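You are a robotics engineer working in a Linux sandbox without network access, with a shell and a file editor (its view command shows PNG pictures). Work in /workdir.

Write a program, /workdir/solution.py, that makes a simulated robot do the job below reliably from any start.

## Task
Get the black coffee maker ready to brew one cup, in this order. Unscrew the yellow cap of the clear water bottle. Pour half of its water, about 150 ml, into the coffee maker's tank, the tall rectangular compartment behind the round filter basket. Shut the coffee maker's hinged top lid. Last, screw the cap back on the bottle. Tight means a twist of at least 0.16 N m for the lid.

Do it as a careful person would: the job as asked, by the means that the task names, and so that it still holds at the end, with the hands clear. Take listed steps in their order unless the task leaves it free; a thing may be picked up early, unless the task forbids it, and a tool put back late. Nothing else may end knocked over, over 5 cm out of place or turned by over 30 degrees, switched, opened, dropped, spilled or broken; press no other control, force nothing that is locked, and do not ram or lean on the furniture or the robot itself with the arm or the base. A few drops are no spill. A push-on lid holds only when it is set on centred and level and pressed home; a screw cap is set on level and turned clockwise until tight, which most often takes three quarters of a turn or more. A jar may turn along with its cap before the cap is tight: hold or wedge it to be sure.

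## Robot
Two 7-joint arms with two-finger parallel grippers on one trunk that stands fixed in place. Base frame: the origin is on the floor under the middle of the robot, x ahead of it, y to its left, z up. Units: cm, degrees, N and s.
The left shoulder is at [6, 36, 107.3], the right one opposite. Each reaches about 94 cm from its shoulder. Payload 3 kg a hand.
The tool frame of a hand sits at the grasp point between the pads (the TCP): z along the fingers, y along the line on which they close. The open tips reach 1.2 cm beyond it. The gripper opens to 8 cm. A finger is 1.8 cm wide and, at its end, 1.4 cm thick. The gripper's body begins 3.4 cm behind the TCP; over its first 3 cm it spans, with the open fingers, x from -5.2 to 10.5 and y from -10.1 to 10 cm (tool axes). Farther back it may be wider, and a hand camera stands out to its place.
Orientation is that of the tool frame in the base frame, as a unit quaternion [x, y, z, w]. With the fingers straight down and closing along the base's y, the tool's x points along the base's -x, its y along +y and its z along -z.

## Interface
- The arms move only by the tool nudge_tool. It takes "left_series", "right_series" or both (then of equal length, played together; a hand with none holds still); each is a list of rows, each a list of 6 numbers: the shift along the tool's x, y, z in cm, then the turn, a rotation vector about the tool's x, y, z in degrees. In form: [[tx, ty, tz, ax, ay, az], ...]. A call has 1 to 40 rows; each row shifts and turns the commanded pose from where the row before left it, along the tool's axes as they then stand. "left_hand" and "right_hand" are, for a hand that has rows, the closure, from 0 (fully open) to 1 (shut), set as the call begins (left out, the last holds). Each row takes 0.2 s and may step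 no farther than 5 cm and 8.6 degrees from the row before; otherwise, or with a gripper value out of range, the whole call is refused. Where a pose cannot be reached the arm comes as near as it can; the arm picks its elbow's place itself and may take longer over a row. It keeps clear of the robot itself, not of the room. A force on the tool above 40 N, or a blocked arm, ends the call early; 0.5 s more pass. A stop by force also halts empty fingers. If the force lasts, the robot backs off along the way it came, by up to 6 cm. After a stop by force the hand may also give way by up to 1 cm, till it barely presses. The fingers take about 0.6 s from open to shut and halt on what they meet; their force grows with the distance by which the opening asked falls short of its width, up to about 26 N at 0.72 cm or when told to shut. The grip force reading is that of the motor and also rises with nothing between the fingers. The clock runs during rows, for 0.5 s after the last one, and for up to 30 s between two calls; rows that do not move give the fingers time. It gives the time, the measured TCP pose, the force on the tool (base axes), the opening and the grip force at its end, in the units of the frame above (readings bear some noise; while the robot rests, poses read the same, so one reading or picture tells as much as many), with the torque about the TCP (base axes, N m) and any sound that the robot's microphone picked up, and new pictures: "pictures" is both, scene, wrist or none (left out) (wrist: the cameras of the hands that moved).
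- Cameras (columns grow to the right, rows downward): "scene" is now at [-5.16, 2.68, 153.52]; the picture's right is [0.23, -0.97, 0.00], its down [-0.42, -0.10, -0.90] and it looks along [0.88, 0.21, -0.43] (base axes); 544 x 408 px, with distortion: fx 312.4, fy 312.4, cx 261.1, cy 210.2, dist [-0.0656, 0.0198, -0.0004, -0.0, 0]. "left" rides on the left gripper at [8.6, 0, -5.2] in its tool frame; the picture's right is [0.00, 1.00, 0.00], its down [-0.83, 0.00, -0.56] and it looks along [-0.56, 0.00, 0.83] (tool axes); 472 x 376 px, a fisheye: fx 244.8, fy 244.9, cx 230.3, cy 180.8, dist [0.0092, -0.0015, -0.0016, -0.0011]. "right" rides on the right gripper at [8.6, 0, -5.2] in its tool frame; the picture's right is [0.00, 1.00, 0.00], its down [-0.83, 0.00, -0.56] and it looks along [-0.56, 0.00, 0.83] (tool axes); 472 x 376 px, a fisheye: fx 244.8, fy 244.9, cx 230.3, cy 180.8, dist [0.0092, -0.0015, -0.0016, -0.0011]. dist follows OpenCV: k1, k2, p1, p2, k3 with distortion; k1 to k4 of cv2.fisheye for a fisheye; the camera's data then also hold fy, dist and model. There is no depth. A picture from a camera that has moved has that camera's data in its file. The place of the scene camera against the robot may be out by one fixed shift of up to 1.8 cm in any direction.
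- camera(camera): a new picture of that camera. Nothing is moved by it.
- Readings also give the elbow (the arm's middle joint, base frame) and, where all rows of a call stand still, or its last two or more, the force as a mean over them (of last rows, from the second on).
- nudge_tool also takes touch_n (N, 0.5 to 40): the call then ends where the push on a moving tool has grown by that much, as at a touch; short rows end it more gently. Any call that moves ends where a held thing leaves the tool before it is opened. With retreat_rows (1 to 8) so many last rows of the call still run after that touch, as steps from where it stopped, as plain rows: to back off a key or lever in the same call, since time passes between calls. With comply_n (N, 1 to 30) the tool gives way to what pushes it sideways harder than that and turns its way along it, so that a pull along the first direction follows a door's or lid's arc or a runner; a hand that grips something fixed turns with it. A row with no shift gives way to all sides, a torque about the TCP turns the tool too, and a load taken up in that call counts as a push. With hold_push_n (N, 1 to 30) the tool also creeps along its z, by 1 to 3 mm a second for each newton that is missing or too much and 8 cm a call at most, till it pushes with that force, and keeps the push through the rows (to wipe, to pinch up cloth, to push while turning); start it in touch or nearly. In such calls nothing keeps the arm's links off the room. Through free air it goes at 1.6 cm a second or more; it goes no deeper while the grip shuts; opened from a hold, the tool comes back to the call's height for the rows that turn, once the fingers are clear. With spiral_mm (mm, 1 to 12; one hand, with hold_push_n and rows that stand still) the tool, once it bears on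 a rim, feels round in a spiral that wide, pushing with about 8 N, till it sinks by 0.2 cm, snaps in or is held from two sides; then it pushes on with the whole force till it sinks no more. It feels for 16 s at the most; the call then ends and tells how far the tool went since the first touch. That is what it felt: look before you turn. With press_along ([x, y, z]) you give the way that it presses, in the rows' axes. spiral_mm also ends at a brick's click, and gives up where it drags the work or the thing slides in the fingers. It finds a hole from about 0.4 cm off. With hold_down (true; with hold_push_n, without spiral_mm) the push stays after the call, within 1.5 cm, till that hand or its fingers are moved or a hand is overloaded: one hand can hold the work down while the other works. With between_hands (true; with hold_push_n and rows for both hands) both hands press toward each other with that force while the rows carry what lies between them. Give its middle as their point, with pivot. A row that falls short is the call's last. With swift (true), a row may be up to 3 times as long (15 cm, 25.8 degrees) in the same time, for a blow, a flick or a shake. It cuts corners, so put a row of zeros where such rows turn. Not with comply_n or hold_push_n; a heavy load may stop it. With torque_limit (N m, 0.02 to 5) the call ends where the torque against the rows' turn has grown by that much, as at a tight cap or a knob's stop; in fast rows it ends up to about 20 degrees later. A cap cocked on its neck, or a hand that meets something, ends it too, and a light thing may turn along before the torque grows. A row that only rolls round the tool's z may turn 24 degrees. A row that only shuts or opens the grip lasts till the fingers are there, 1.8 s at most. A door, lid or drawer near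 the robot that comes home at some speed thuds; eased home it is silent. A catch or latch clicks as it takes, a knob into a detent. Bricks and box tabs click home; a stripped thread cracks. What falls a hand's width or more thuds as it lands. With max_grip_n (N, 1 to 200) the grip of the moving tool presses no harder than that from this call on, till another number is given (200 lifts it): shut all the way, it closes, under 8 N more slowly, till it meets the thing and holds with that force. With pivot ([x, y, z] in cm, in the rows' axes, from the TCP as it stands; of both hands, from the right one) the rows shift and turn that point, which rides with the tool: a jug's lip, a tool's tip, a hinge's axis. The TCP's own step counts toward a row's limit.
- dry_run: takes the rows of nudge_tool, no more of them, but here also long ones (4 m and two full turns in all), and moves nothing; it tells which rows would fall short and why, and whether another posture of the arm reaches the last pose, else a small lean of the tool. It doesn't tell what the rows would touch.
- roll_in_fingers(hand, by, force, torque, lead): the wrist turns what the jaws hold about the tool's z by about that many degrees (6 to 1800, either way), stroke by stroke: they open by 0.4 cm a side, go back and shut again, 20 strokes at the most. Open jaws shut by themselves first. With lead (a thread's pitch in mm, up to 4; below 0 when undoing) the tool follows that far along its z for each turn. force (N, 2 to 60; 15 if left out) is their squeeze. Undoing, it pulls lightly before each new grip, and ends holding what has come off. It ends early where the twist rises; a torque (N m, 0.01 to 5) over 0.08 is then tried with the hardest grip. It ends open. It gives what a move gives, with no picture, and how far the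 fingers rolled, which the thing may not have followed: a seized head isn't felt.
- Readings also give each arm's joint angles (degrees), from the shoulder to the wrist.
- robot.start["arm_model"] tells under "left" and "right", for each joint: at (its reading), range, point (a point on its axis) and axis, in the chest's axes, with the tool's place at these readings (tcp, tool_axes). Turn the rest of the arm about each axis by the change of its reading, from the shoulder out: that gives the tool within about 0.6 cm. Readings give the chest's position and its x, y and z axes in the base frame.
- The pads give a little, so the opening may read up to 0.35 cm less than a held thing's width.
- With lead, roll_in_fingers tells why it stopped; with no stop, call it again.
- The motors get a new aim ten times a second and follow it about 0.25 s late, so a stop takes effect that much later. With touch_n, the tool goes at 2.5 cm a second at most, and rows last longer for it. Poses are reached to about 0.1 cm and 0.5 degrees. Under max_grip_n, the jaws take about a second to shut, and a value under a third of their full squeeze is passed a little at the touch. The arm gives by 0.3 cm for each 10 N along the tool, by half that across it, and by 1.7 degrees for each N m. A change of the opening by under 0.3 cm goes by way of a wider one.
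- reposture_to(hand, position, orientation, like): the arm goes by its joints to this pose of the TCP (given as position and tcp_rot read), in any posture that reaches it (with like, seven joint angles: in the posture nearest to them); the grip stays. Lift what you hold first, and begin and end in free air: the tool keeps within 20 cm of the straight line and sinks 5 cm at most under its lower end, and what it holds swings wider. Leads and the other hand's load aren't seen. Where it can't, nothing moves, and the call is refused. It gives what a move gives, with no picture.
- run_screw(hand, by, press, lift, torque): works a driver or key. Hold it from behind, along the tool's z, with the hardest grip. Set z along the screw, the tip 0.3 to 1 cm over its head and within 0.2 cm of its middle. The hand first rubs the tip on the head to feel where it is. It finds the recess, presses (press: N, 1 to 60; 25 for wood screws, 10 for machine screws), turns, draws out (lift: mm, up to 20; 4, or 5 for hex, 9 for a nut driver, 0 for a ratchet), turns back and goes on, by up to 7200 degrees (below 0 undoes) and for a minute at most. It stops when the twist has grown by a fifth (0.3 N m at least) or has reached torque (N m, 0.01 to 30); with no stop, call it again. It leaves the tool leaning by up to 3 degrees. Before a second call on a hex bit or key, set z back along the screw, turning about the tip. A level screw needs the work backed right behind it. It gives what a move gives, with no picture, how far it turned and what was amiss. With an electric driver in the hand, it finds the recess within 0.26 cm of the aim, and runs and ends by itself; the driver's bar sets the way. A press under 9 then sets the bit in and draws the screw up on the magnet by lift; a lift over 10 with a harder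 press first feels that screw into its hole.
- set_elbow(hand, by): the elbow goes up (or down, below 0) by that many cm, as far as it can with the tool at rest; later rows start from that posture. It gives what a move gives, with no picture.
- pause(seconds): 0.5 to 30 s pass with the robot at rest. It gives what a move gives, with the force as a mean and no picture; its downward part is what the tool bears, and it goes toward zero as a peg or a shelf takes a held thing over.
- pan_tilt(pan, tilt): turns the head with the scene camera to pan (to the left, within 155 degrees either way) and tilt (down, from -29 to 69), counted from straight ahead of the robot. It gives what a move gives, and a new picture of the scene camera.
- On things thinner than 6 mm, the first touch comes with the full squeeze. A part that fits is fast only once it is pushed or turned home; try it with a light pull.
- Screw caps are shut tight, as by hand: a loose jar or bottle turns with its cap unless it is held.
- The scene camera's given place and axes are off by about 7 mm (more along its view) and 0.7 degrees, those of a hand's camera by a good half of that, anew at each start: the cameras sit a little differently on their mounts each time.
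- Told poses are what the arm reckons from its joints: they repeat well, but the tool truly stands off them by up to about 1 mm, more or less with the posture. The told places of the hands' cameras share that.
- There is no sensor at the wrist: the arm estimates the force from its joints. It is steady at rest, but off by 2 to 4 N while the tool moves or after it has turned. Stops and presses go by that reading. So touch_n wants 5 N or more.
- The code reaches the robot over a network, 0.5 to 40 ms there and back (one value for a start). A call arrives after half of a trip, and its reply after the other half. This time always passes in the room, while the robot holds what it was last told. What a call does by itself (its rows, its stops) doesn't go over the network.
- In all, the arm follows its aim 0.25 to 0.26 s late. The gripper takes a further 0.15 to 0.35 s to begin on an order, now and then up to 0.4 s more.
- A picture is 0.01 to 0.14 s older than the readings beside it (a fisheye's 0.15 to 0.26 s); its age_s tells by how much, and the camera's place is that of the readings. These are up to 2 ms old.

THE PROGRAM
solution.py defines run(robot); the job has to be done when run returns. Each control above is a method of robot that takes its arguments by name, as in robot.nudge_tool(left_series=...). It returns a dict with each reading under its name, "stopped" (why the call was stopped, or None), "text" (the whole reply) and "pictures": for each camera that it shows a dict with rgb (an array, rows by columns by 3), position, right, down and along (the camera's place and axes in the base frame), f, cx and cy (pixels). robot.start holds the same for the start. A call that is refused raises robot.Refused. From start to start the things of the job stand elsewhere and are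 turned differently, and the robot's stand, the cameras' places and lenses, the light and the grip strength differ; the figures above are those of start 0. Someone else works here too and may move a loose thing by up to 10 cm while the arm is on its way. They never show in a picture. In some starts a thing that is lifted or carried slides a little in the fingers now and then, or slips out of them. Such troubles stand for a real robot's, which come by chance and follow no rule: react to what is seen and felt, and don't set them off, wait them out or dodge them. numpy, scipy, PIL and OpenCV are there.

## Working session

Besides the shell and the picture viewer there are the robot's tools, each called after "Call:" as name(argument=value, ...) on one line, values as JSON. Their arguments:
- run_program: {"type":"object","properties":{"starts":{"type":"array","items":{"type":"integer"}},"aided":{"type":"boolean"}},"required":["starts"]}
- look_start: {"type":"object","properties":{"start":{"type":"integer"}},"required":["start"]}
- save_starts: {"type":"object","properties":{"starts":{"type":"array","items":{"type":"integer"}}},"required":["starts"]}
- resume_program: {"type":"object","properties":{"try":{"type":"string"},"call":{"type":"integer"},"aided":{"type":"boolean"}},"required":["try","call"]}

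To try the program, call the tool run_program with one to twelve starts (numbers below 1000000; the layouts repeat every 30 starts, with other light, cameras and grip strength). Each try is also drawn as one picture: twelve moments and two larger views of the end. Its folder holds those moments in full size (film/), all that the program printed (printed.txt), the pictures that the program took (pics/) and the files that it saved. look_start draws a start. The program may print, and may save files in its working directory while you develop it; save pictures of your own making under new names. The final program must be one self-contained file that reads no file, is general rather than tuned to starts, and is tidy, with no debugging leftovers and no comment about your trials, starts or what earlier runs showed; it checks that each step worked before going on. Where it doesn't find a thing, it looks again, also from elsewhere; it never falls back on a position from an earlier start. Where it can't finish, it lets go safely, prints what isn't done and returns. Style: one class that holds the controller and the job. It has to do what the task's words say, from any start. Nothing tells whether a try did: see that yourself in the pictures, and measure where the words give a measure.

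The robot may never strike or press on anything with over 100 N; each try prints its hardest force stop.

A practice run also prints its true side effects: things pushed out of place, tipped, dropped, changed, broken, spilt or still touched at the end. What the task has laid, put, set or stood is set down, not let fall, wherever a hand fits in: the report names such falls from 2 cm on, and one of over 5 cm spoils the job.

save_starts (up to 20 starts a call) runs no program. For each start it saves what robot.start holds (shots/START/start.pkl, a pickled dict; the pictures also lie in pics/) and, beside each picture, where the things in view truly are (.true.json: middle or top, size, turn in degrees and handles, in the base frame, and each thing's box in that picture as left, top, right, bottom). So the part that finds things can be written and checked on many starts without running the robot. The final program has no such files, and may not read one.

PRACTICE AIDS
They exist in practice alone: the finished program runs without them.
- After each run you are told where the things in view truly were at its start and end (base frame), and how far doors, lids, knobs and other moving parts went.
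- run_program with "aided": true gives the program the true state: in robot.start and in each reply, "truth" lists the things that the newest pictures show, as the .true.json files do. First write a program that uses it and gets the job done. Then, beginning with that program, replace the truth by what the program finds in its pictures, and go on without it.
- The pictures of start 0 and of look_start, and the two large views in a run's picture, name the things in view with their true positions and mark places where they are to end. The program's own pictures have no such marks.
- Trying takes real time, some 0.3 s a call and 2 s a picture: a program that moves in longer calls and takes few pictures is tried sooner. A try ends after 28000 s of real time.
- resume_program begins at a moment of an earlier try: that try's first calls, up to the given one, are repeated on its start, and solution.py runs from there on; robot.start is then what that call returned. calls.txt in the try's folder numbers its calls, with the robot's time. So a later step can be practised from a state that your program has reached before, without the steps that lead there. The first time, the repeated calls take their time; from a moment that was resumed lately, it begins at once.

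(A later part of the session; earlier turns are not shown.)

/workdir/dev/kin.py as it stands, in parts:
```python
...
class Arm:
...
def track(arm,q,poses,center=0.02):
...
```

View /tmp/a.png

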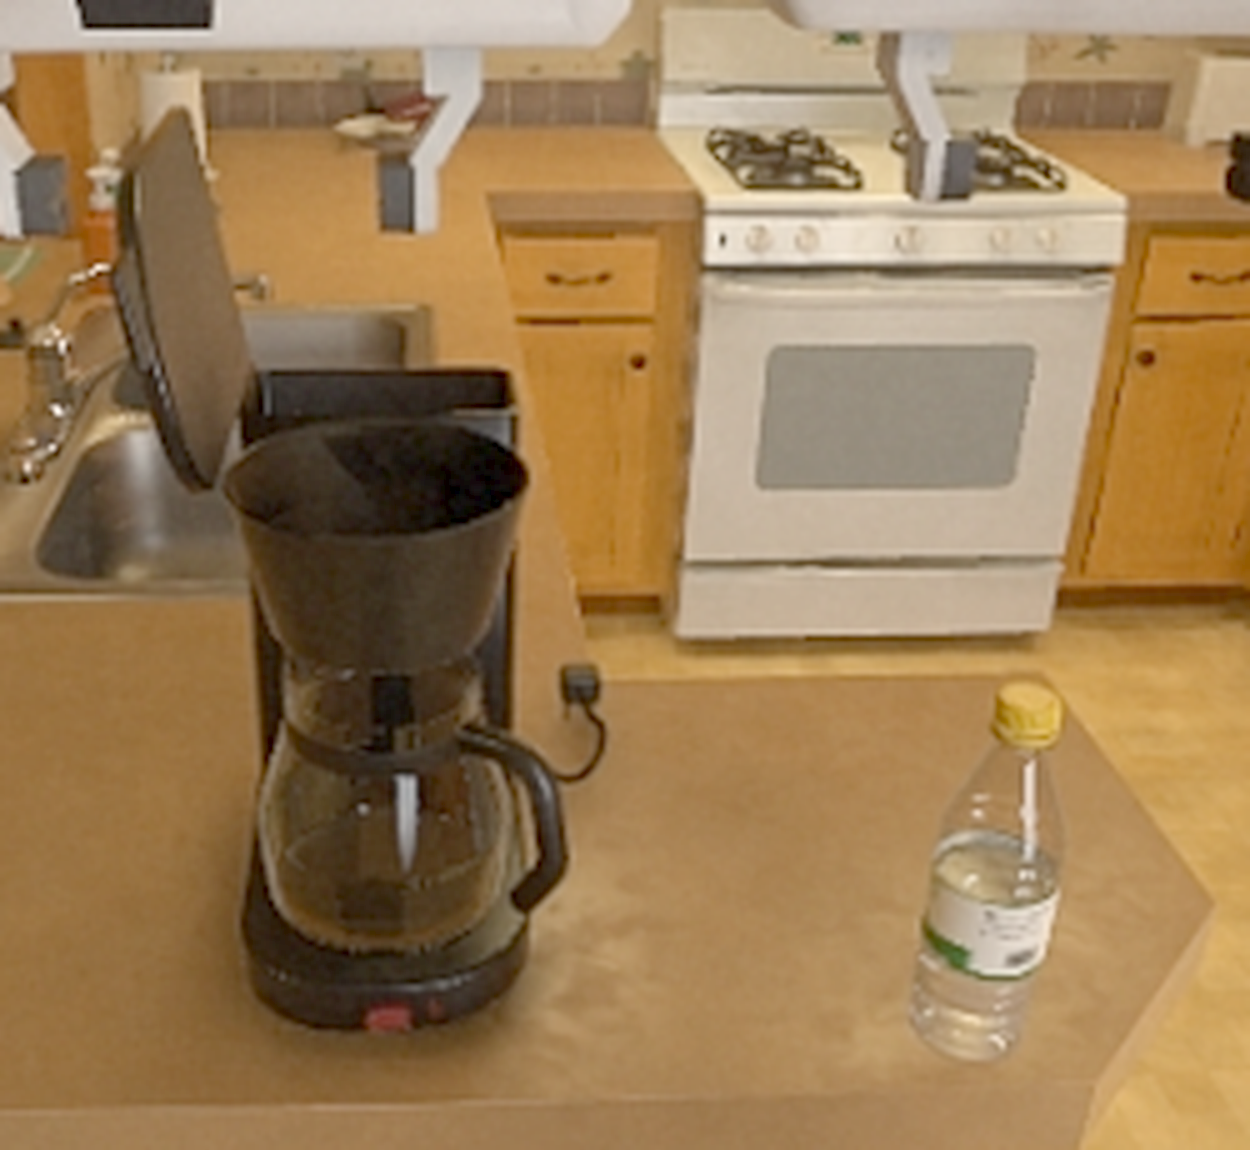

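```bash
cd /workdir/dev; cat > base.py <<'EOF'
import numpy as np, cv2, pickle
from scipy.spatial.transform import Rotation as Ro
np.set_printoptions(suppress=True,linewidth=200,precision=2)
def unit(v):
    v=np.asarray(v,float); return v/np.linalg.norm(v)
def frame(z,x):
    z=unit(z); x=np.asarray(x,float); x=unit(x-z*(x@z)); return np.c_[x,np.cross(z,x),z]
def rot(ax,a): return Ro.from_rotvec(unit(ax)*np.radians(a)).as_matrix()
def side(yaw,pitch,up=1):
    z=[np.cos(np.radians(yaw))*np.cos(np.radians(pitch)),np.sin(np.radians(yaw))*np.cos(np.radians(pitch)),-np.sin(np.radians(pitch))]
    return frame(z,[0,0,up])
class B:
    def __init__(s,robot):
        s.r=robot; s.last=robot.start; s.n=0
    def pose(s,h):
        return np.array(s.last[h+'_position']),Ro.from_quat(s.last[h+'_tcp_rot']).as_matrix()
    def call(s,name,**k):
        r=getattr(s.r,name)(**k); s.n+=1
        if 'left_position' in r: s.last=r
        return r
    def show(s,h,tag=''):
        r=s.last
        print(s.n,tag,'t',r['time_s'],h,r[h+'_position'],'F',r[h+'_ft_force'],'T',r[h+'_wrist_torque'],'gap',r[h+'_finger_gap'],r[h+'_grasp_force'],'q',r[h+'_joint angles'],'stop',r['stopped'])
    def rows(s,h,poses,step=4,ang=8):
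        p0,R0=s.pose(h); out=[]
        for p1,R1 in poses:
            p1=np.asarray(p1,float); rv=Ro.from_matrix(R0.T@R1).as_rotvec()
            n=int(np.ceil(max(np.linalg.norm(p1-p0)/step,np.degrees(np.linalg.norm(rv))/ang,1)))
            for i in range(n):
                R=R0@Ro.from_rotvec(rv*i/n).as_matrix()
                out.append([*map(float,R.T@(p1-p0)/n),*map(float,np.degrees(rv)/n)])
            p0,R0=p1,R1
        return out
    def go(s,h,poses,step=4,ang=8,grip=None,still=0,pictures=None,**k):
        rows=s.rows(h,poses,step,ang)+[[0.]*6]*still
        while rows:
            a=dict(k); a[h+'_series']=rows[:40]; rows=rows[40:]
            if grip is not None: a[h+'_hand']=grip
            if pictures and not rows: a['pictures']=pictures
            r=s.call('nudge_tool',**a)
            if r['stopped']: break
        if poses:
            p,R=s.pose(h)
            s.show(h,'go err %.2f %.2f'%(np.linalg.norm(p-poses[-1][0]),np.degrees(Ro.from_matrix(R.T@poses[-1][1]).magnitude())))
        else: s.show(h,'still')
        return r
    def truth(s,r=None):
        r=r or s.last
        return {t['name']:t for t in r.get('truth',[])}
def campose(cp,target,xhint):
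    # tool pose so that the hand camera sits at cp and looks at target
    al=unit(np.array(target,float)-cp); dn=-np.array(xhint,float); dn=unit(dn-al*(dn@al)); rt=np.cross(dn,al)
    C=np.c_[rt,dn,al]; Ct=np.c_[[0,1,0],unit([-0.8265,0,-0.563]),unit([-0.563,0,0.8265])]
    R=C@Ct.T
    return np.array(cp)-R@np.array([8.6,0,-5.2]),R
EOF
cat > e1.py <<'EOF'
def run(robot):
    b=B(robot)
    print(robot.start.keys()); print(robot.start['truth'])
    D=frame([0,0,-1],[-1,0,0])
    r=b.go('left',[([35,35,144],D)])
    print(r['text'])
    r=b.call('pan_tilt',pan=-8,tilt=30); print(r['text'])
    r=b.call('dry_run',right_series=[[-10,0,0,0,0,0],[-80,0,0,0,0,0]]); print(r)
    for cp,t in [([50,-15,145],[72,2,120]),([62,-4,148],[79,2,122]),([68,-3,146],[82,0,122]),([62,-22,140],[79,2,118])]:
        d=np.array(t)-np.array(cp); d[2]=0
        p,R=campose(np.array(cp,float),t,unit(d))
        print(p,R[:,2])
    # camera on the near side, fingers leaning forward
    for p,yaw,pitch in [([55,-12,143],20,80),([70,-4,140],10,80),([77,-4,135],10,70),([74,-20,132],60,70),([62,-22,130],40,80),([45,-32,125],0,90),([45,-31,115],0,80)]:
        r=b.go('right',[(p,side(yaw,pitch,-1))],pictures='both',still=1)
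    print(r['text'])
EOF
cat base.py e1.py > ../solution.py
```

```text
(no output)
```

Call:
run_program(starts=[5], aided=true)

```text
start 5: the program ran to its end; ended at 16 s after 10 calls; force stops 0; side effects: none; picture: runs/002_start5/film.png
truly, at the start (base frame, cm): water bottle middle [58.1, -30.3, 102.0], turned 168.0 degrees; coffee maker middle [70.9, 2.0, 106.6], turned -90.0 degrees; coffee maker lid middle [71.1, 11.7, 130.0], turned to 100.0 degrees (shut 0.0, open 100.0); lid middle [58.1, -30.3, 112.4], turned 168.0 degrees
truly, at the end (base frame, cm): water bottle middle [58.1, -30.3, 102.0], turned 168.0 degrees; coffee maker middle [70.9, 2.0, 106.6], turned -90.0 degrees; coffee maker lid middle [71.1, 11.7, 130.0], turned to 100.0 degrees (shut 0.0, open 100.0); lid middle [58.1, -30.3, 112.4], turned 168.0 degrees; coffee pot middle [65.4, 0.0, 102.7], turned -125.0 degrees; coffee maker switch middle [57.8, 1.9, 93.6], turned to 0.0 degrees (shut 0.0, open 16.0)
truly, parts that move: coffee maker lid turns from 0 (shut) to 100 (open) degrees: 100 at the start, 100 to 100 on the way, 100 at the end; coffee maker switch turns from 0 (shut) to 16 (open) degrees: 0 at the start, 0 to 0 on the way, 0 at the end
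oot_top_z': [91.4, 121.9]}, {'name': 'coffee maker lid', 'centre': [71.1, 11.7, 130.0], 'handles': [[57.6, 12.2, 133.1]], 'moves': 'turns', 'axis': [-1.0, 0.0, 0.0], 'pivot': [79.0, 9.9, 122.3], 'now': 100.0, 'shut_open': [0.0, 100.0]}, {'name': 'lid', 'centre': [58.1, -30.3, 112.4], 'size': [3.2, 3.2, 1.3], 'yaw': 168.0, 'tilt': 0, 'foot_top_z': [111.7, 113.0]}], 'pictures': {}}
[ 53.17 -12.55 135.78] [ 0.78  0.61 -0.13]
[ 63.67  -3.41 138.11] [ 0.88  0.31 -0.36]
[ 69.07  -2.77 136.01] [ 0.89  0.19 -0.42]
[ 64.78 -18.07 131.18] [ 0.58  0.82 -0.04]
4 go err 0.05 0.24 t 5.3 right [54.97, -12.0, 143.04] F [1.8, -1.2, -0.3] T [0.16, 0.18, 0.07] gap 7.99 0.1 q [19.2, 5.3, 8.4, 59.5, -2.2, 105.3, 6.9] stop None
5 go err 11.29 6.52 t 7.3 right [60.15, -9.18, 141.87] F [3.3, -1.7, 0.0] T [0.14, 0.4, -0.07] gap 7.99 0.1 q [24.2, 29.3, 8.2, 23.4, -7.3, 117.4, 10.6] stop None
6 go err 17.20 10.65 t 8.8 right [61.58, -8.7, 140.99] F [0.2, 0.8, 0.9] T [-0.17, -0.09, -0.03] gap 7.99 0.1 q [24.1, 29.0, 7.8, 26.4, -7.5, 113.9, 10.8] stop None
7 go err 0.03 0.35 t 11.1 right [74.03, -20.0, 132.0] F [4.8, -1.2, 1.0] T [-0.07, 0.1, 0.15] gap 7.99 0.1 q [1.9, 26.7, 11.3, 49.4, 10.1, 90.8, -47.1] stop None
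8 go err 0.06 0.10 t 12.8 right [61.98, -22.06, 130.0] F [3.6, 0.4, -1.5] T [0.01, 0.27, -0.11] gap 7.99 0.0 q [3.0, -0.8, 9.3, 88.1, 4.7, 83.8, -27.8] stop None
9 go err 0.13 0.16 t 14.7 right [45.0, -31.96, 125.12] F [2.5, -0.5, 1.0] T [0.18, 0.41, 0.11] gap 7.99 0.0 q [-3.4, -29.4, 6.9, 121.1, 3.4, 88.3, 2.6] stop None
10 go err 0.08 0.37 t 16.1 right [45.08, -31.0, 115.01] F [0.8, 2.2, -0.5] T [-0.05, -0.08, -0.07] gap 7.99 0.1 q [-2.0, -36.5, 8.3, 143.7, 4.6, 62.6, 3.0] stop None
time_s: 16.1
left_position: [34.96, 35.0, 143.98]
left_tcp_rot: [0.0, 1.0, 0.0, 0.0]
left_ft_force: [1.4, 1.7, -0.5]
left_wrist_torque: [-0.19, 0.13, -0.03]
left_finger_gap: 7.99
left_grasp_force: 0.0
left_joint angles: [31.5, -33.1, -14.5, 91.3, -9.1, 120.6, 14.6]
left_elbow: [-1.89, 43.32, 138.1]
right_position: [45.08, -31.0, 115.01]
right_tcp_rot: [-0.003, 0.996, 0.0, 0.086]
right_ft_force: [0.8, 2.2, -0.5]
right_wrist_torque: [-0.05, -0.08, -0.07]
right_finger_gap: 7.99
right_grasp_force: 0.1
right_joint angles: [-2.0, -36.5, 8.3, 143.7, 4.6, 62.6, 3.0]
right_elbow: [-6.21, -34.39, 137.6]
right joints allow a turn about the tool's z of: [160.0, -270.0]
chest position: [-0.01, 0.01, 107.31]
chest axes: [[1.0, 0.0, -0.0001], [0.0, 1.0, 0.0], [0.0001, 0.0, 1.0]]
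head pan, tilt: [-7.9, 29.9]
```

```bash
cd /workdir; ls runs/002_start5 runs/002_start5/pics; cat runs/002_start5/calls.txt | cut -c1-200; grep -n -i "row\|short" runs/002_start5/printed.txt | cut -c1-1500; cat > dev/mont.py <<'EOF'
import sys,glob,numpy as np
from PIL import Image, ImageDraw
def mont(fs,out,cols=3,scale=1.0,gamma=0.7,crop=None):
    ims=[]
    for f in fs:
        a=Image.open(f).convert('RGB')
        if crop: a=a.crop(crop)
        a=Image.fromarray((255*(np.array(a)/255.)**gamma).astype('uint8'))
        a=a.resize((int(a.width*scale),int(a.height*scale)),Image.LANCZOS)
        ImageDraw.Draw(a).text((4,4),'/'.join(f.split('/')[-3:]),fill=(0,255,255)); ims.append(a)
    w=max(i.width for i in ims);h=max(i.height for i in ims)
    W=Image.new('RGB',(w*cols,h*((len(ims)+cols-1)//cols)))
    for i,a in enumerate(ims): W.paste(a,((i%cols)*w,(i//cols)*h))
    W.save(out)
if __name__=='__main__':
    mont(sys.argv[4:],'/tmp/m.png',int(sys.argv[1]),float(sys.argv[2]),float(sys.argv[3]))
EOF
python3 dev/mont.py 3 1.15 0.6 $(ls runs/002_start5/pics/*right.png | tail -6)
```

```text
runs/002_start5:
calls.txt
film
film.png
pics
printed.txt
solution.py

runs/002_start5/pics:
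000_left.json
000_left.png
000_right.json
000_right.png
000_scene.json
000_scene.png
002_scene.json
002_scene.png
004_right.json
004_right.png
004_scene.json
004_scene.png
005_right.json
005_right.png
005_scene.json
005_scene.png
006_right.json
006_right.png
006_scene.json
006_scene.png
007_right.json
007_right.png
007_scene.json
007_scene.png
008_right.json
008_right.png
008_scene.json
008_scene.png
009_right.json
009_right.png
009_scene.json
009_scene.png
010_right.json
010_right.png
010_scene.json
010_scene.png
1 2.1 s nudge_tool
2 3.2 s pan_tilt
3 3.3 s dry_run
4 5.3 s nudge_tool
5 7.3 s nudge_tool
6 8.8 s nudge_tool
7 11.1 s nudge_tool
8 12.8 s nudge_tool
9 14.7 s nudge_tool
10 16.1 s nudge_tool
45:{'stopped': None, 'text': 'right hand would fall short: row 2 (row 2: the arm is stretched; short by 71.1 cm and 0.0 degrees; no clear posture reaches the last pose from here)', 'right hand would fall short': 'row 2 (row 2: the arm is stretched; short by 71.1 cm and 0.0 degrees; no clear posture reaches the last pose from here)', 'truth': [{'name': 'water bottle', 'centre': [58.1, -30.3, 102.0], 'size': [6.4, 6.4, 21.3], 'yaw': 168.0, 'tilt': 0, 'foot_top_z': [91.4, 112.7]}, {'name': 'coffee maker', 'centre': [70.9, 2.0, 106.6], 'size': [17.0, 25.3, 30.5], 'yaw': -90.0, 'tilt': 0, 'foot_top_z': [91.4, 121.9]}, {'name': 'coffee maker lid', 'centre': [71.1, 11.7, 130.0], 'handles': [[57.6, 12.2, 133.1]], 'moves': 'turns', 'axis': [-1.0, 0.0, 0.0], 'pivot': [79.0, 9.9, 122.3], 'now': 100.0, 'shut_open': [0.0, 100.0]}, {'name': 'lid', 'centre': [58.1, -30.3, 112.4], 'size': [3.2, 3.2, 1.3], 'yaw': 168.0, 'tilt': 0, 'foot_top_z': [111.7, 113.0]}], 'pictures': {}}
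```

View /tmp/m.png

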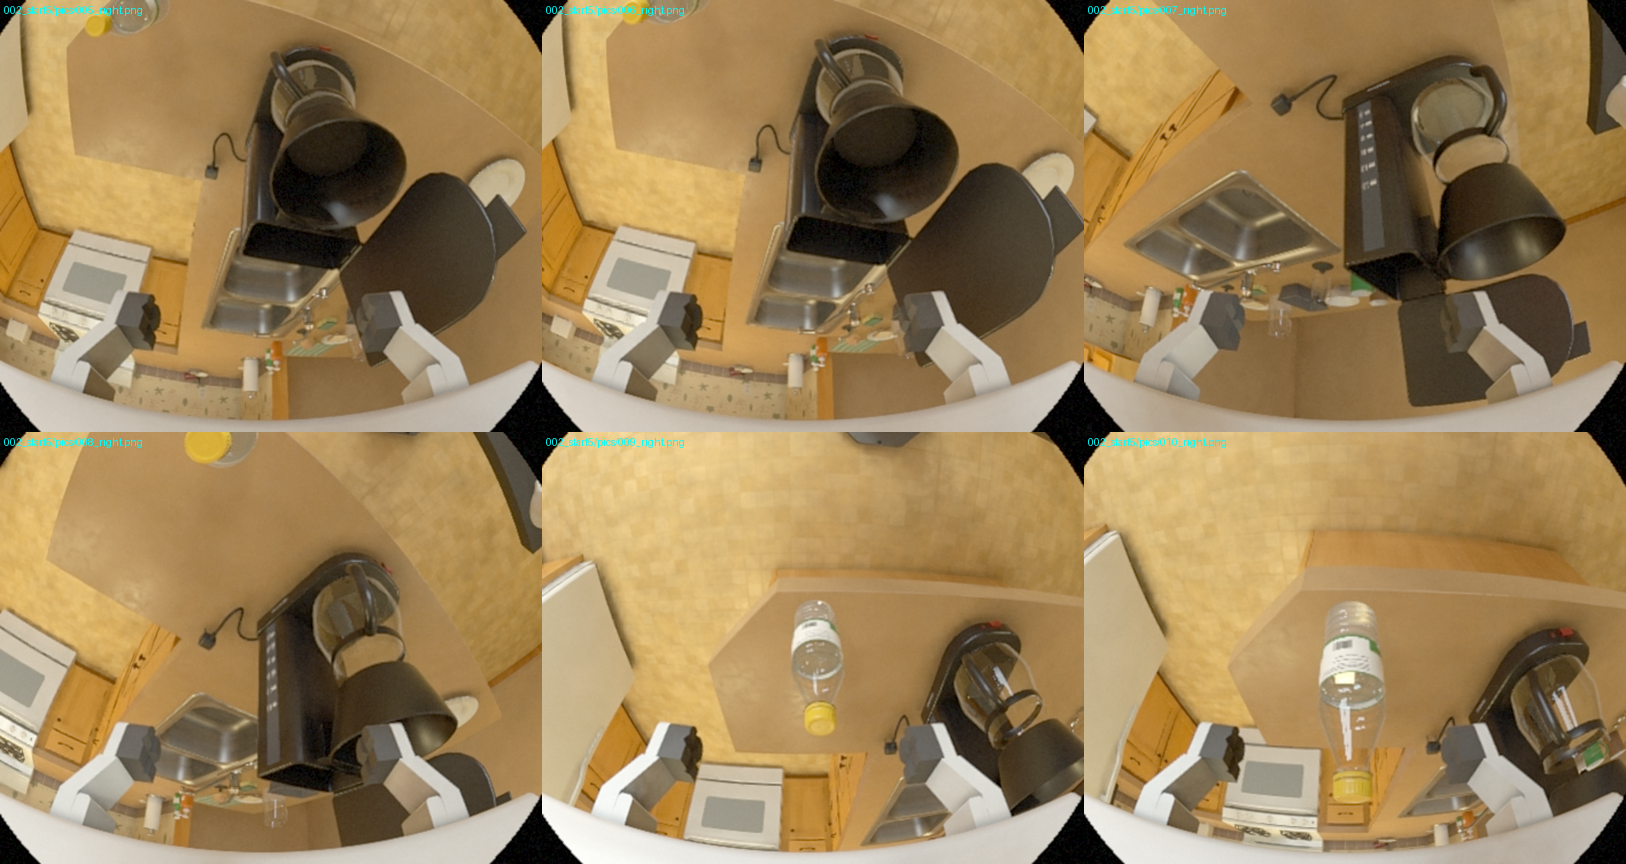

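```bash
cd /workdir/dev; cat > cam.py <<'EOF'
import json,numpy as np,cv2
from PIL import Image
np.set_printoptions(suppress=True,linewidth=200,precision=2)
def load(f):
    f=f.replace('.png','')
    d=json.load(open(f+'.json')); d={k:(np.array(v) if isinstance(v,list) else v) for k,v in d.items()}
    d['rgb']=np.array(Image.open(f+'.png').convert('RGB')); return d
def axes(p): return np.array([p['right'],p['down'],p['along']])
def project(p,X):
    c=(np.asarray(X,float)-p['position'])@axes(p).T; k=p['dist']
    if p['model']=='fisheye':
        r=np.hypot(c[...,0],c[...,1])+1e-9; t=np.arctan2(r,c[...,2]); t=np.minimum(t,1.5)
        d=t*(1+k[0]*t**2+k[1]*t**4+k[2]*t**6+k[3]*t**8); u=c[...,0]/r*d; v=c[...,1]/r*d
    else:
        x=c[...,0]/c[...,2]; y=c[...,1]/c[...,2]; r2=x*x+y*y; g=1+k[0]*r2+k[1]*r2**2+k[4]*r2**3
        u=x*g+2*k[2]*x*y+k[3]*(r2+2*x*x); v=y*g+k[2]*(r2+2*y*y)+2*k[3]*x*y
    return np.stack([u*p['f']+p['cx'],v*p['fy']+p['cy']],-1)
def rays(p,uv):
    uv=np.asarray(uv,float).reshape(-1,1,2); K=np.array([[p['f'],0,p['cx']],[0,p['fy'],p['cy']],[0,0,1]])
    n=(cv2.fisheye.undistortPoints if p['model']=='fisheye' else cv2.undistortPoints)(uv,K,np.array(p['dist'],float)).reshape(-1,2)
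    d=np.c_[n,np.ones(len(n))]@axes(p); return d/np.linalg.norm(d,axis=1)[:,None]
def onplane(p,uv,ax,val):
    d=rays(p,uv); return p['position']+d*((val-p['position'][ax])/d[:,ax])[:,None]
def rect(p,o,a,b,ra,rb,s=20,gamma=0.5,grid=2):
    A,Bb=np.meshgrid(np.arange(ra[0],ra[1],1/s),np.arange(rb[1],rb[0],-1/s))
    X=np.array(o)+A[...,None]*np.array(a)+Bb[...,None]*np.array(b)
    uv=project(p,X).astype('float32')
    im=cv2.remap(p['rgb'],uv[...,0],uv[...,1],cv2.INTER_CUBIC); im=(255*(im/255.)**gamma).astype('uint8'); ov=im.copy()
    for x in np.arange(np.ceil(ra[0]/grid)*grid,ra[1],grid):
        c=int((x-ra[0])*s); cv2.line(ov,(c,0),(c,im.shape[0]),(0,255,255),1); cv2.putText(im,'%g'%x,(c,12),0,0.4,(255,0,0)); cv2.putText(ov,'%g'%x,(c,12),0,0.4,(255,0,0))
    for y in np.arange(np.ceil(rb[0]/grid)*grid,rb[1],grid):
        c=int((rb[1]-y)*s); cv2.line(ov,(0,c),(im.shape[1],c),(0,255,255),1); cv2.putText(im,'%g'%y,(0,c),0,0.4,(255,0,0)); cv2.putText(ov,'%g'%y,(0,c),0,0.4,(255,0,0))
    return cv2.addWeighted(im,0.75,ov,0.25,0)
def save(ims,f='/tmp/m.png'):
    h=max(i.shape[0] for i in ims)
    Image.fromarray(np.hstack([np.pad(i,((0,h-i.shape[0]),(0,0),(0,0))) for i in ims])).save(f)
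EOF
python3 -c "
from cam import *
R='/workdir/runs/002_start5/pics/'
o=[70.9,2,121.9]
ims=[rect(load(R+n),o,[0,-1,0],[1,0,0],(-12,12),(-16,16),s=22,gamma=0.4) for n in ('006_right','007_right','002_scene')]
save(ims)
a=np.radians(100)
ims=[rect(load(R+n),[70.9,9.9,122.3],[-1,0,0],[0,-np.cos(a),np.sin(a)],(-16,16),(-4,22),s=22,gamma=0.4) for n in ('007_right','006_right')]
save(ims,'/tmp/a.png')
p=load(R+'010_right')
ims=[rect(p,[58.1,-30.3,91.4],[0,-1,0],[0,0,1],(-5,5),(-4,24),s=35,gamma=1,grid=1)]
p=load(R+'002_scene'); d=np.array([58.1,-30.3,0])-p['position']; d[2]=0; d/=np.linalg.norm(d)
ims+=[rect(p,[58.1,-30.3,91.4],[d[1],-d[0],0],[0,0,1],(-5,5),(-4,24),s=35,gamma=1,grid=1)]
ims+=[rect(load(R+'007_right'),[70.9,2-7.8,91.4],[-1,0,0],[0,0,1],(-16,14),(-2,34),s=27,gamma=0.5)]
save(ims,'/tmp/b.png')
"
```

```text
(no output)
```

View /tmp/m.png

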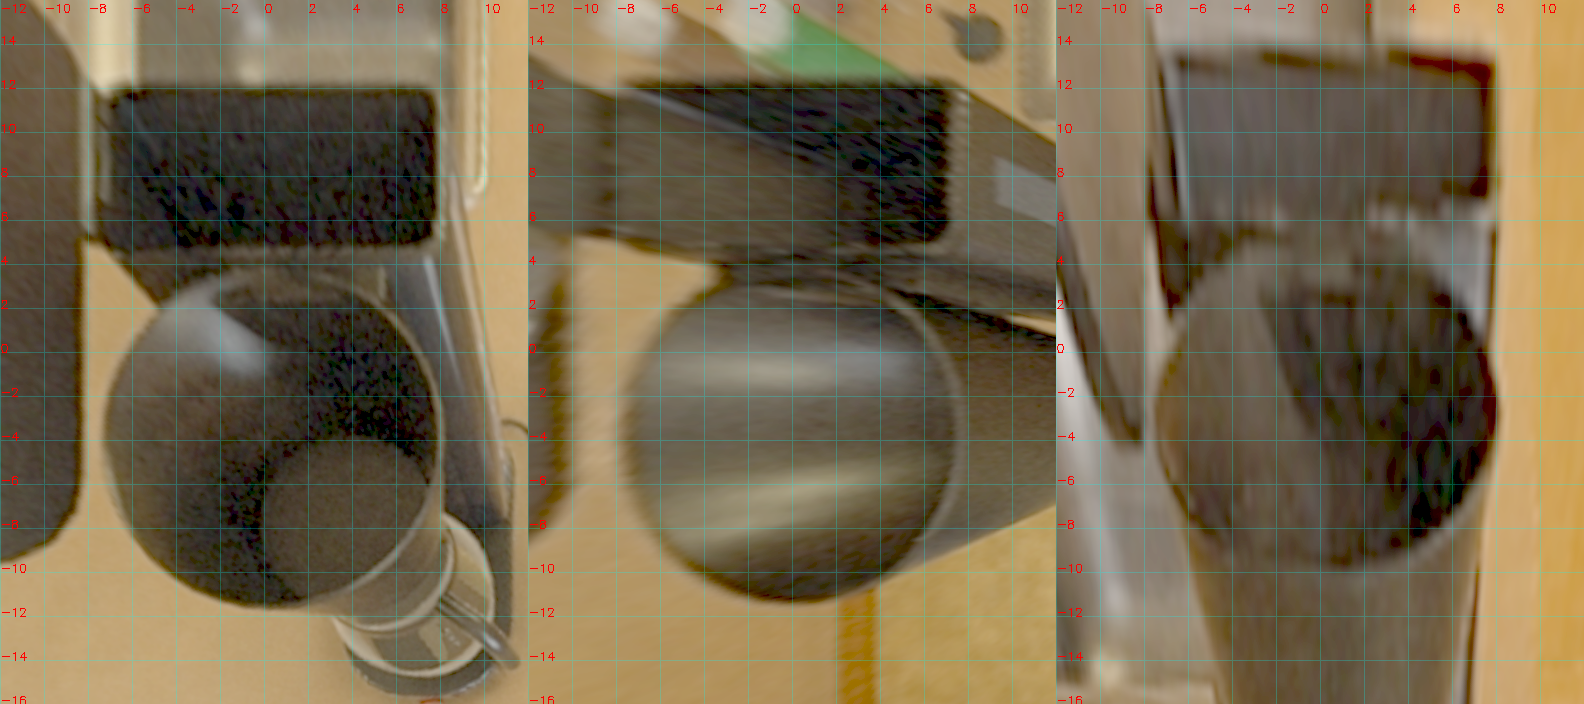

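View /tmp/a.png

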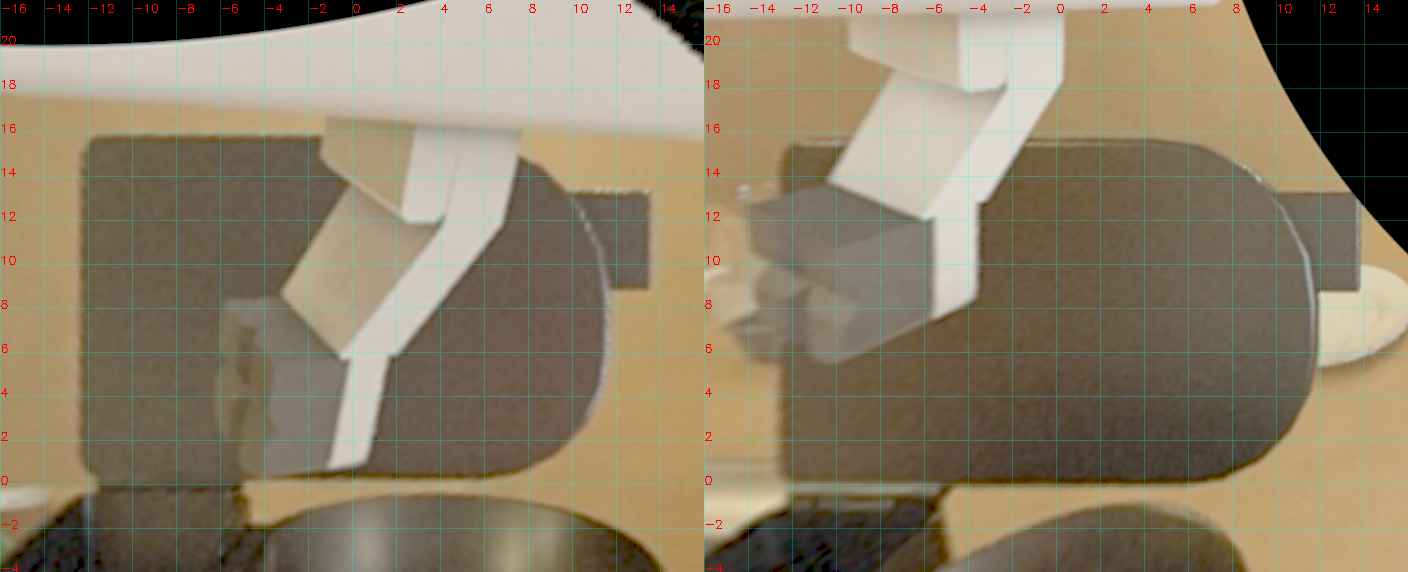

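View /tmp/b.png

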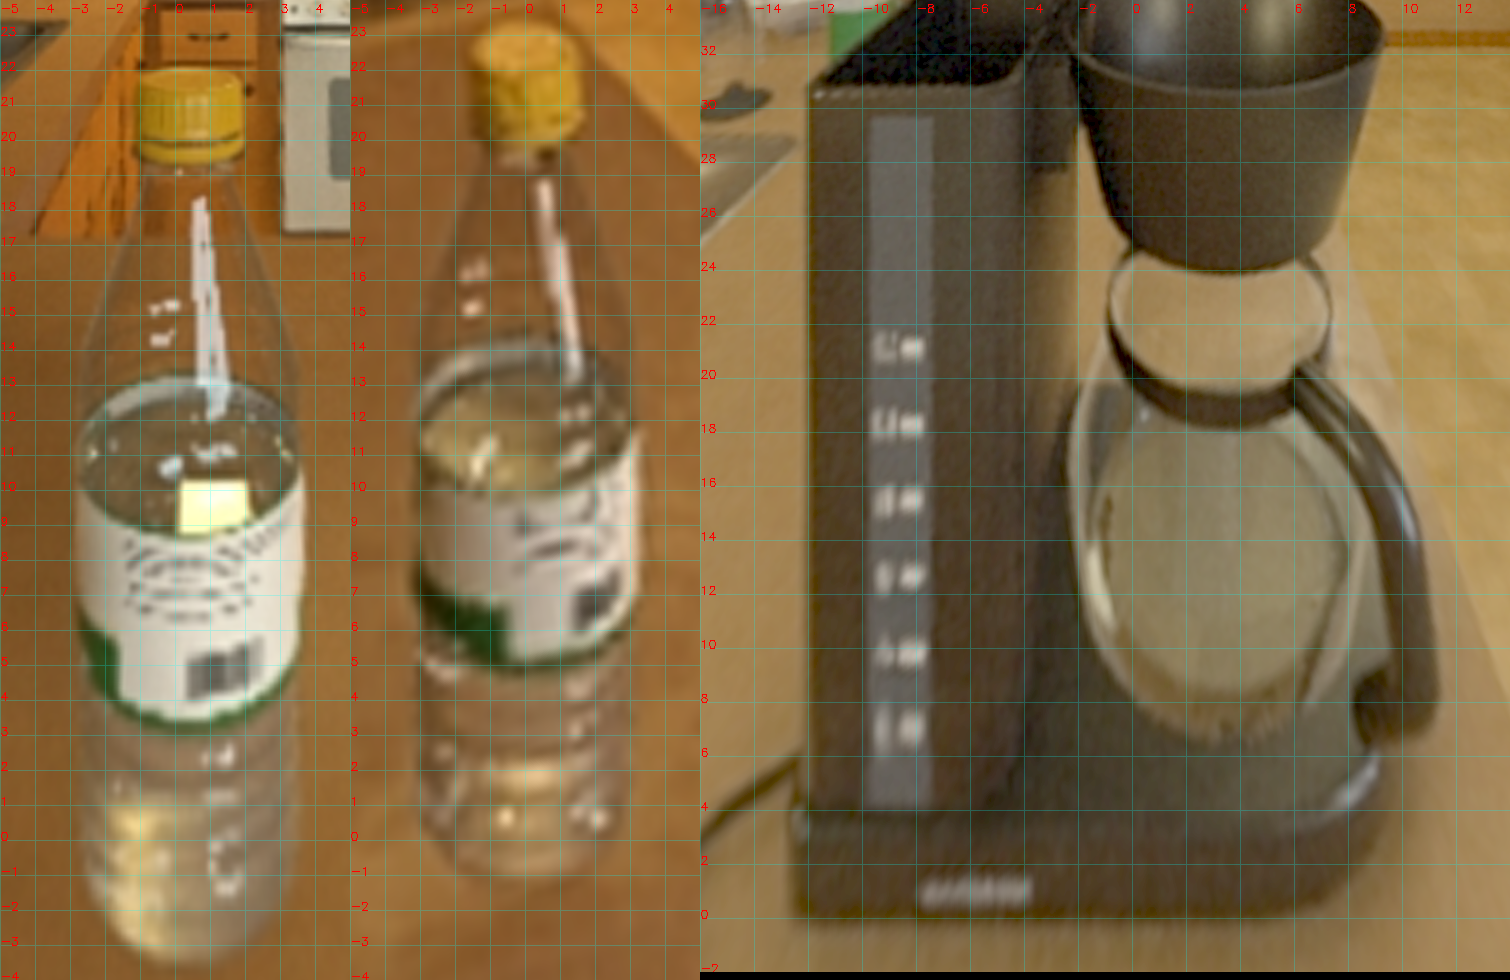

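```bash
cd /workdir/dev; python3 -c "
from cam import *
ims=[rect(load('/workdir/shots/%d/pics/000_scene'%s),o,[0,-1,0],[1,0,0],(-20,55),(-35,40),s=7,gamma=0.7,grid=5) for s,o in ((5,[70.9,2,91.4]),(4,[65.9,12,91.4]),(15,[75.9,7,91.4]))]
save(ims)
"
cat > k2.py <<'EOF'
from kin import *
np.set_printoptions(suppress=True,linewidth=200)
r=Arm('right'); l=Arm('left')
def side(yaw,pitch,up=-1):
    z=[np.cos(np.radians(yaw))*np.cos(np.radians(pitch)),np.sin(np.radians(yaw))*np.cos(np.radians(pitch)),-np.sin(np.radians(pitch))]
    return frame(z,[0,0,up])
A=np.array
for b in [(55,-9),(58,-32),(86,-16),(83,-6),(86,-28)]:
  for dy in (40,55):
    yaw=np.degrees(np.arctan2(b[1]+36,b[0]-6))+dy
    print('---',b,yaw)
    R=side(yaw,10); g=A([*b,103.])
    q=track(r,r.at,[(g-12*R[:,2]+[0,0,10],side(yaw,50)),(g-10*R[:,2],R),(g,R),(A([56,-14,103.]),side(65,10)),(A([79,-12,118.]),side(40,10)),(A([79,-9,122.]),rot([1,0,0],-50)@side(25,10)),(A([79,-9,124.]),rot([1,0,0],-88)@side(20,10))],center=0.0)
EOF
python3 k2.py
```

```text
--- (55, -9) 68.85566121971652
[ 51. -20. 115.] q [ 46. -31. -31. 143.  24.  41. -69.] err 0.00 margin 31 elbow [  2. -46. 138.] wrist [ 37. -32. 129.]
[ 51. -18. 105.] q [  90.  -62.  -77.  151.   71.   12. -138.] err 0.00 margin 22 elbow [ 14. -63. 124.] wrist [ 39. -34. 115.]
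[ 55.  -9. 103.] q [ 118.  -92.  -79.  137.   78.  -20. -160.] err 0.00 margin 7 elbow [ 28. -60. 108.] wrist [ 45. -26. 115.]
[ 56. -14. 103.] q [ 110.  -84.  -80.  138.   88.  -12. -166.] err 0.00 margin 9 elbow [ 24. -63. 112.] wrist [ 46. -30. 115.]
[ 79. -12. 118.] q [ 144.  -78.  -73.   91.   66.  -32. -145.] err 0.00 margin 0 elbow [ 35. -47. 116.] wrist [ 61. -20. 129.]
[ 79.  -9. 122.] q [ 164.  -41. -122.   66.   91.  -33. -167.] err 16.38 margin 0 elbow [ 31. -36. 128.] wrist [ 65. -17. 134.]
[ 79.  -9. 124.] q [ 164.  -39. -132.   68.   80.  -33. -187.] err 26.09 margin 0 elbow [ 31. -37. 128.] wrist [ 67. -22. 132.]
--- (55, -9) 83.85566121971652
[ 54. -21. 115.] q [ 46. -20. -36. 131.  32.  57. -89.] err 0.00 margin 42 elbow [  6. -43. 139.] wrist [ 44. -33. 131.]
[ 54. -19. 105.] q [  61.    3.  -64.  138.   88.   82. -139.] err 0.00 margin 36 elbow [ 15. -35. 139.] wrist [ 46. -37. 115.]
[ 55.  -9. 103.] q [  67.   11.  -57.  135.  102.   79. -139.] err 0.00 margin 36 elbow [ 16. -29. 137.] wrist [ 47. -28. 113.]
[ 56. -14. 103.] q [  69.   -1.  -59.  143.  113.   60. -145.] err 0.00 margin 31 elbow [ 14. -35. 139.] wrist [ 43. -29. 114.]
[ 79. -12. 118.] q [  64.   27.  -56.   99.  127.   40. -114.] err 0.00 margin 36 elbow [ 20. -22. 133.] wrist [ 59. -19. 125.]
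[ 79.  -9. 122.] q [ 79.  44. -72.  92.  74.  13. -84.] err 0.00 margin 41 elbow [ 18. -14. 128.] wrist [ 57.  -7. 124.]
[ 79.  -9. 124.] q [ 83.  62. -87.  92.  53.  16. -82.] err 0.00 margin 37 elbow [ 17.  -9. 122.] wrist [ 57.  -7. 123.]
--- (58, -32) 44.398705354995535
[ 50. -40. 115.] q [ 33. -46. -43. 149.   2.  40. -53.] err 0.00 margin 25 elbow [ -6. -51. 134.] wrist [ 32. -47. 128.]
[ 51. -39. 105.] q [ 58. -79. -86. 165.   7.   2. -91.] err 0.00 margin 9 elbow [ -3. -67. 114.] wrist [ 30. -47. 108.]
[ 58. -32. 103.] q [ 83. -80. -91. 156.   7. -14. -92.] err 0.00 margin 12 elbow [ 10. -68. 113.] wrist [ 37. -40. 107.]
[ 56. -14. 103.] q [106. -80. -91. 151.   7. -11. -92.] err 0.00 margin 18 elbow [ 22. -64. 113.] wrist [ 39. -29. 107.]
[ 79. -12. 118.] q [138. -56. -96. 105.  23. -18. -77.] err 0.00 margin 14 elbow [ 31. -48. 124.] wrist [ 58. -19. 120.]
[ 79.  -9. 122.] q [ 164.  -41. -122.   66.   91.  -33. -167.] err 16.38 margin 0 elbow [ 31. -36. 128.] wrist [ 65. -17. 134.]
[ 79.  -9. 124.] q [ 164.  -39. -132.   68.   80.  -33. -187.] err 26.09 margin 0 elbow [ 31. -37. 128.] wrist [ 67. -22. 132.]
--- (58, -32) 59.398705354995535
[ 52. -42. 115.] q [ 40. -39. -52. 138.   9.  52. -73.] err 0.00 margin 35 elbow [ -2. -51. 135.] wrist [ 37. -51. 129.]
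[ 53. -40. 105.] q [  61.  -67.  -85.  150.   27.   29. -108.] err 0.00 margin 24 elbow [ -1. -65. 120.] wrist [ 36. -53. 111.]
[ 58. -32. 103.] q [  81.  -71.  -88.  147.   31.   13. -111.] err 0.00 margin 24 elbow [  9. -67. 118.] wrist [ 41. -45. 110.]
[ 56. -14. 103.] q [ 107.  -81.  -86.  149.   33.  -11. -114.] err 0.00 margin 18 elbow [ 23. -64. 113.] wrist [ 40. -29. 110.]
[ 79. -12. 118.] q [ 139.  -60.  -90.  102.   43.  -19. -101.] err 0.00 margin 12 elbow [ 32. -48. 123.] wrist [ 58. -18. 123.]
[ 79.  -9. 122.] q [ 164.  -41. -122.   66.   91.  -33. -167.] err 16.38 margin 0 elbow [ 31. -36. 128.] wrist [ 65. -17. 134.]
[ 79.  -9. 124.] q [ 164.  -39. -132.   68.   80.  -33. -187.] err 26.09 margin 0 elbow [ 31. -37. 128.] wrist [ 67. -22. 132.]
--- (86, -16) 54.03624346792648
[ 79. -26. 115.] q [ 14.  20. -14.  89.  46.  53. -74.] err 0.00 margin 68 elbow [ 24. -33. 134.] wrist [ 63. -33. 129.]
[ 80. -24. 105.] q [  -0.   28.    1.  100.  106.   55. -130.] err 0.00 margin 58 elbow [ 28. -36. 131.] wrist [ 63. -36. 114.]
[ 86. -16. 103.] q [   6.   40.    3.   83.  107.   47. -127.] err 0.00 margin 57 elbow [ 33. -33. 126.] wrist [ 69. -28. 112.]
[ 56. -14. 103.] q [   3.   -1.    7.  143.  113.   61. -145.] err 0.00 margin 31 elbow [ 14. -35. 139.] wrist [ 43. -29. 114.]
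[ 79. -12. 118.] q [   9.   18.   10.   95.  118.   24. -128.] err 0.00 margin 36 elbow [ 23. -32. 135.] wrist [ 60. -19. 127.]
[ 79.  -9. 122.] q [ 68.  30. -53.  98.  36.   1. -61.] err 0.00 margin 28 elbow [ 19. -20. 132.] wrist [ 57. -11. 123.]
[ 79.  -9. 124.] q [ 82.  49. -79.  96.  21.   9. -61.] err 0.00 margin 36 elbow [ 17. -12. 127.] wrist [ 57. -10. 124.]
--- (86, -16) 69.03624346792648
[ 82. -27. 115.] q [  8.  32. -13.  71.  48.  71. -85.] err 0.00 margin 65 elbow [ 29. -35. 130.] wrist [ 69. -37. 130.]
[ 82. -25. 105.] q [  -6.   38.    2.   85.   90.   70. -122.] err 0.00 margin 61 elbow [ 32. -38. 127.] wrist [ 68. -41. 113.]
[ 86. -16. 103.] q [   1.   47.    4.   74.   91.   62. -119.] err 0.00 margin 52 elbow [ 35. -35. 123.] wrist [ 72. -32. 111.]
[ 56. -14. 103.] q [  -0.   -1.   10.  143.  113.   61. -145.] err 0.00 margin 31 elbow [ 14. -35. 139.] wrist [ 43. -29. 114.]
[ 79. -12. 118.] q [   6.   19.   13.   95.  118.   23. -128.] err 0.00 margin 36 elbow [ 23. -32. 135.] wrist [ 60. -19. 127.]
[ 79.  -9. 122.] q [ 68.  30. -52.  98.  36.   1. -60.] err 0.00 margin 28 elbow [ 20. -20. 132.] wrist [ 57. -11. 123.]
[ 79.  -9. 124.] q [ 82.  49. -79.  96.  20.   9. -61.] err 0.00 margin 36 elbow [ 17. -12. 127.] wrist [ 57. -10. 124.]
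--- (83, -6) 61.286405113659086
[ 77. -16. 115.] q [ 17.  20.  -8.  89.  44.  52. -73.] err 0.00 margin 69 elbow [ 24. -32. 134.] wrist [ 63. -26. 129.]
[ 78. -15. 105.] q [   2.   29.    7.  100.  104.   53. -130.] err 0.00 margin 60 elbow [ 28. -34. 131.] wrist [ 63. -28. 114.]
[ 83.  -6. 103.] q [   9.   41.    8.   82.  104.   45. -127.] err 0.00 margin 58 elbow [ 32. -31. 126.] wrist [ 67. -20. 112.]
[ 56. -14. 103.] q [   0.   -1.   10.  143.  113.   61. -145.] err 0.00 margin 31 elbow [ 14. -35. 139.] wrist [ 43. -29. 114.]
[ 79. -12. 118.] q [   7.   19.   13.   95.  118.   23. -128.] err 0.00 margin 36 elbow [ 23. -32. 135.] wrist [ 60. -19. 127.]
[ 79.  -9. 122.] q [ 68.  30. -52.  98.  36.   1. -61.] err 0.00 margin 28 elbow [ 20. -20. 132.] wrist [ 57. -11. 123.]
[ 79.  -9. 124.] q [ 82.  49. -79.  96.  20.   9. -61.] err 0.00 margin 36 elbow [ 17. -12. 127.] wrist [ 57. -10. 124.]
--- (83, -6) 76.28640511365909
[ 80. -17. 115.] q [ 12.  32.  -8.  70.  45.  70. -84.] err 0.00 margin 64 elbow [ 29. -32. 130.] wrist [ 68. -29. 130.]
[ 81. -16. 105.] q [  -2.   39.    7.   85.   87.   68. -122.] err 0.00 margin 60 elbow [ 32. -36. 127.] wrist [ 69. -33. 113.]
[ 83.  -6. 103.] q [   5.   47.    9.   73.   88.   60. -119.] err 0.00 margin 52 elbow [ 34. -32. 123.] wrist [ 71. -23. 111.]
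[ 56. -14. 103.] q [  -3.   -1.   13.  143.  113.   61. -145.] err 0.00 margin 31 elbow [ 14. -35. 139.] wrist [ 43. -29. 114.]
[ 79. -12. 118.] q [   4.   19.   16.   95.  118.   22. -129.] err 0.00 margin 36 elbow [ 24. -32. 135.] wrist [ 60. -19. 127.]
[ 79.  -9. 122.] q [ 68.  30. -52.  98.  35.   1. -60.] err 0.00 margin 28 elbow [ 20. -20. 132.] wrist [ 57. -11. 123.]
[ 79.  -9. 124.] q [ 82.  49. -79.  96.  20.   9. -61.] err 0.00 margin 36 elbow [ 17. -12. 127.] wrist [ 57. -10. 124.]
--- (86, -28) 45.71059313749964
[ 78. -36. 115.] q [ 14.  17. -22.  95.  49.  53. -77.] err 0.00 margin 64 elbow [ 23. -35. 135.] wrist [ 61. -41. 130.]
[ 79. -35. 105.] q [   0.   25.  -10.  105.  109.   60. -131.] err 0.00 margin 55 elbow [ 27. -37. 132.] wrist [ 61. -44. 114.]
[ 86. -28. 103.] q [   5.   37.   -8.   89.  112.   52. -128.] err 0.00 margin 52 elbow [ 32. -35. 128.] wrist [ 67. -37. 112.]
[ 56. -14. 103.] q [  11.   -1.   -1.  143.  113.   61. -145.] err 0.00 margin 31 elbow [ 14. -35. 139.] wrist [ 43. -29. 114.]
[ 79. -12. 118.] q [  16.   18.    2.   96.  119.   25. -126.] err 0.00 margin 36 elbow [ 23. -31. 135.] wrist [ 60. -19. 127.]
[ 79.  -9. 122.] q [ 69.  30. -53.  97.  38.   1. -62.] err 0.00 margin 29 elbow [ 19. -20. 132.] wrist [ 57. -11. 123.]
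[ 79.  -9. 124.] q [ 82.  50. -79.  96.  22.   9. -62.] err 0.00 margin 36 elbow [ 17. -12. 127.] wrist [ 57.  -9. 124.]
--- (86, -28) 60.71059313749964
[ 80. -38. 115.] q [  7.  28. -22.  77.  52.  71. -88.] err 0.00 margin 68 elbow [ 28. -37. 132.] wrist [ 66. -46. 131.]
[ 81. -37. 105.] q [  -7.   35.   -8.   91.   95.   74. -124.] err 0.00 margin 64 elbow [ 30. -40. 129.] wrist [ 65. -50. 113.]
[ 86. -28. 103.] q [  -1.   42.   -5.   81.   98.   66. -122.] err 0.00 margin 57 elbow [ 33. -37. 125.] wrist [ 70. -41. 111.]
[ 56. -14. 103.] q [   7.   -1.    3.  143.  113.   61. -145.] err 0.00 margin 31 elbow [ 14. -35. 139.] wrist [ 43. -29. 114.]
[ 79. -12. 118.] q [  13.   18.    5.   96.  119.   24. -127.] err 0.00 margin 36 elbow [ 23. -31. 135.] wrist [ 60. -19. 127.]
[ 79.  -9. 122.] q [ 69.  30. -53.  98.  37.   1. -62.] err 0.00 margin 29 elbow [ 19. -20. 132.] wrist [ 57. -11. 123.]
[ 79.  -9. 124.] q [ 82.  50. -79.  96.  21.   9. -62.] err 0.00 margin 36 elbow [ 17. -12. 127.] wrist [ 57. -10. 124.]
```

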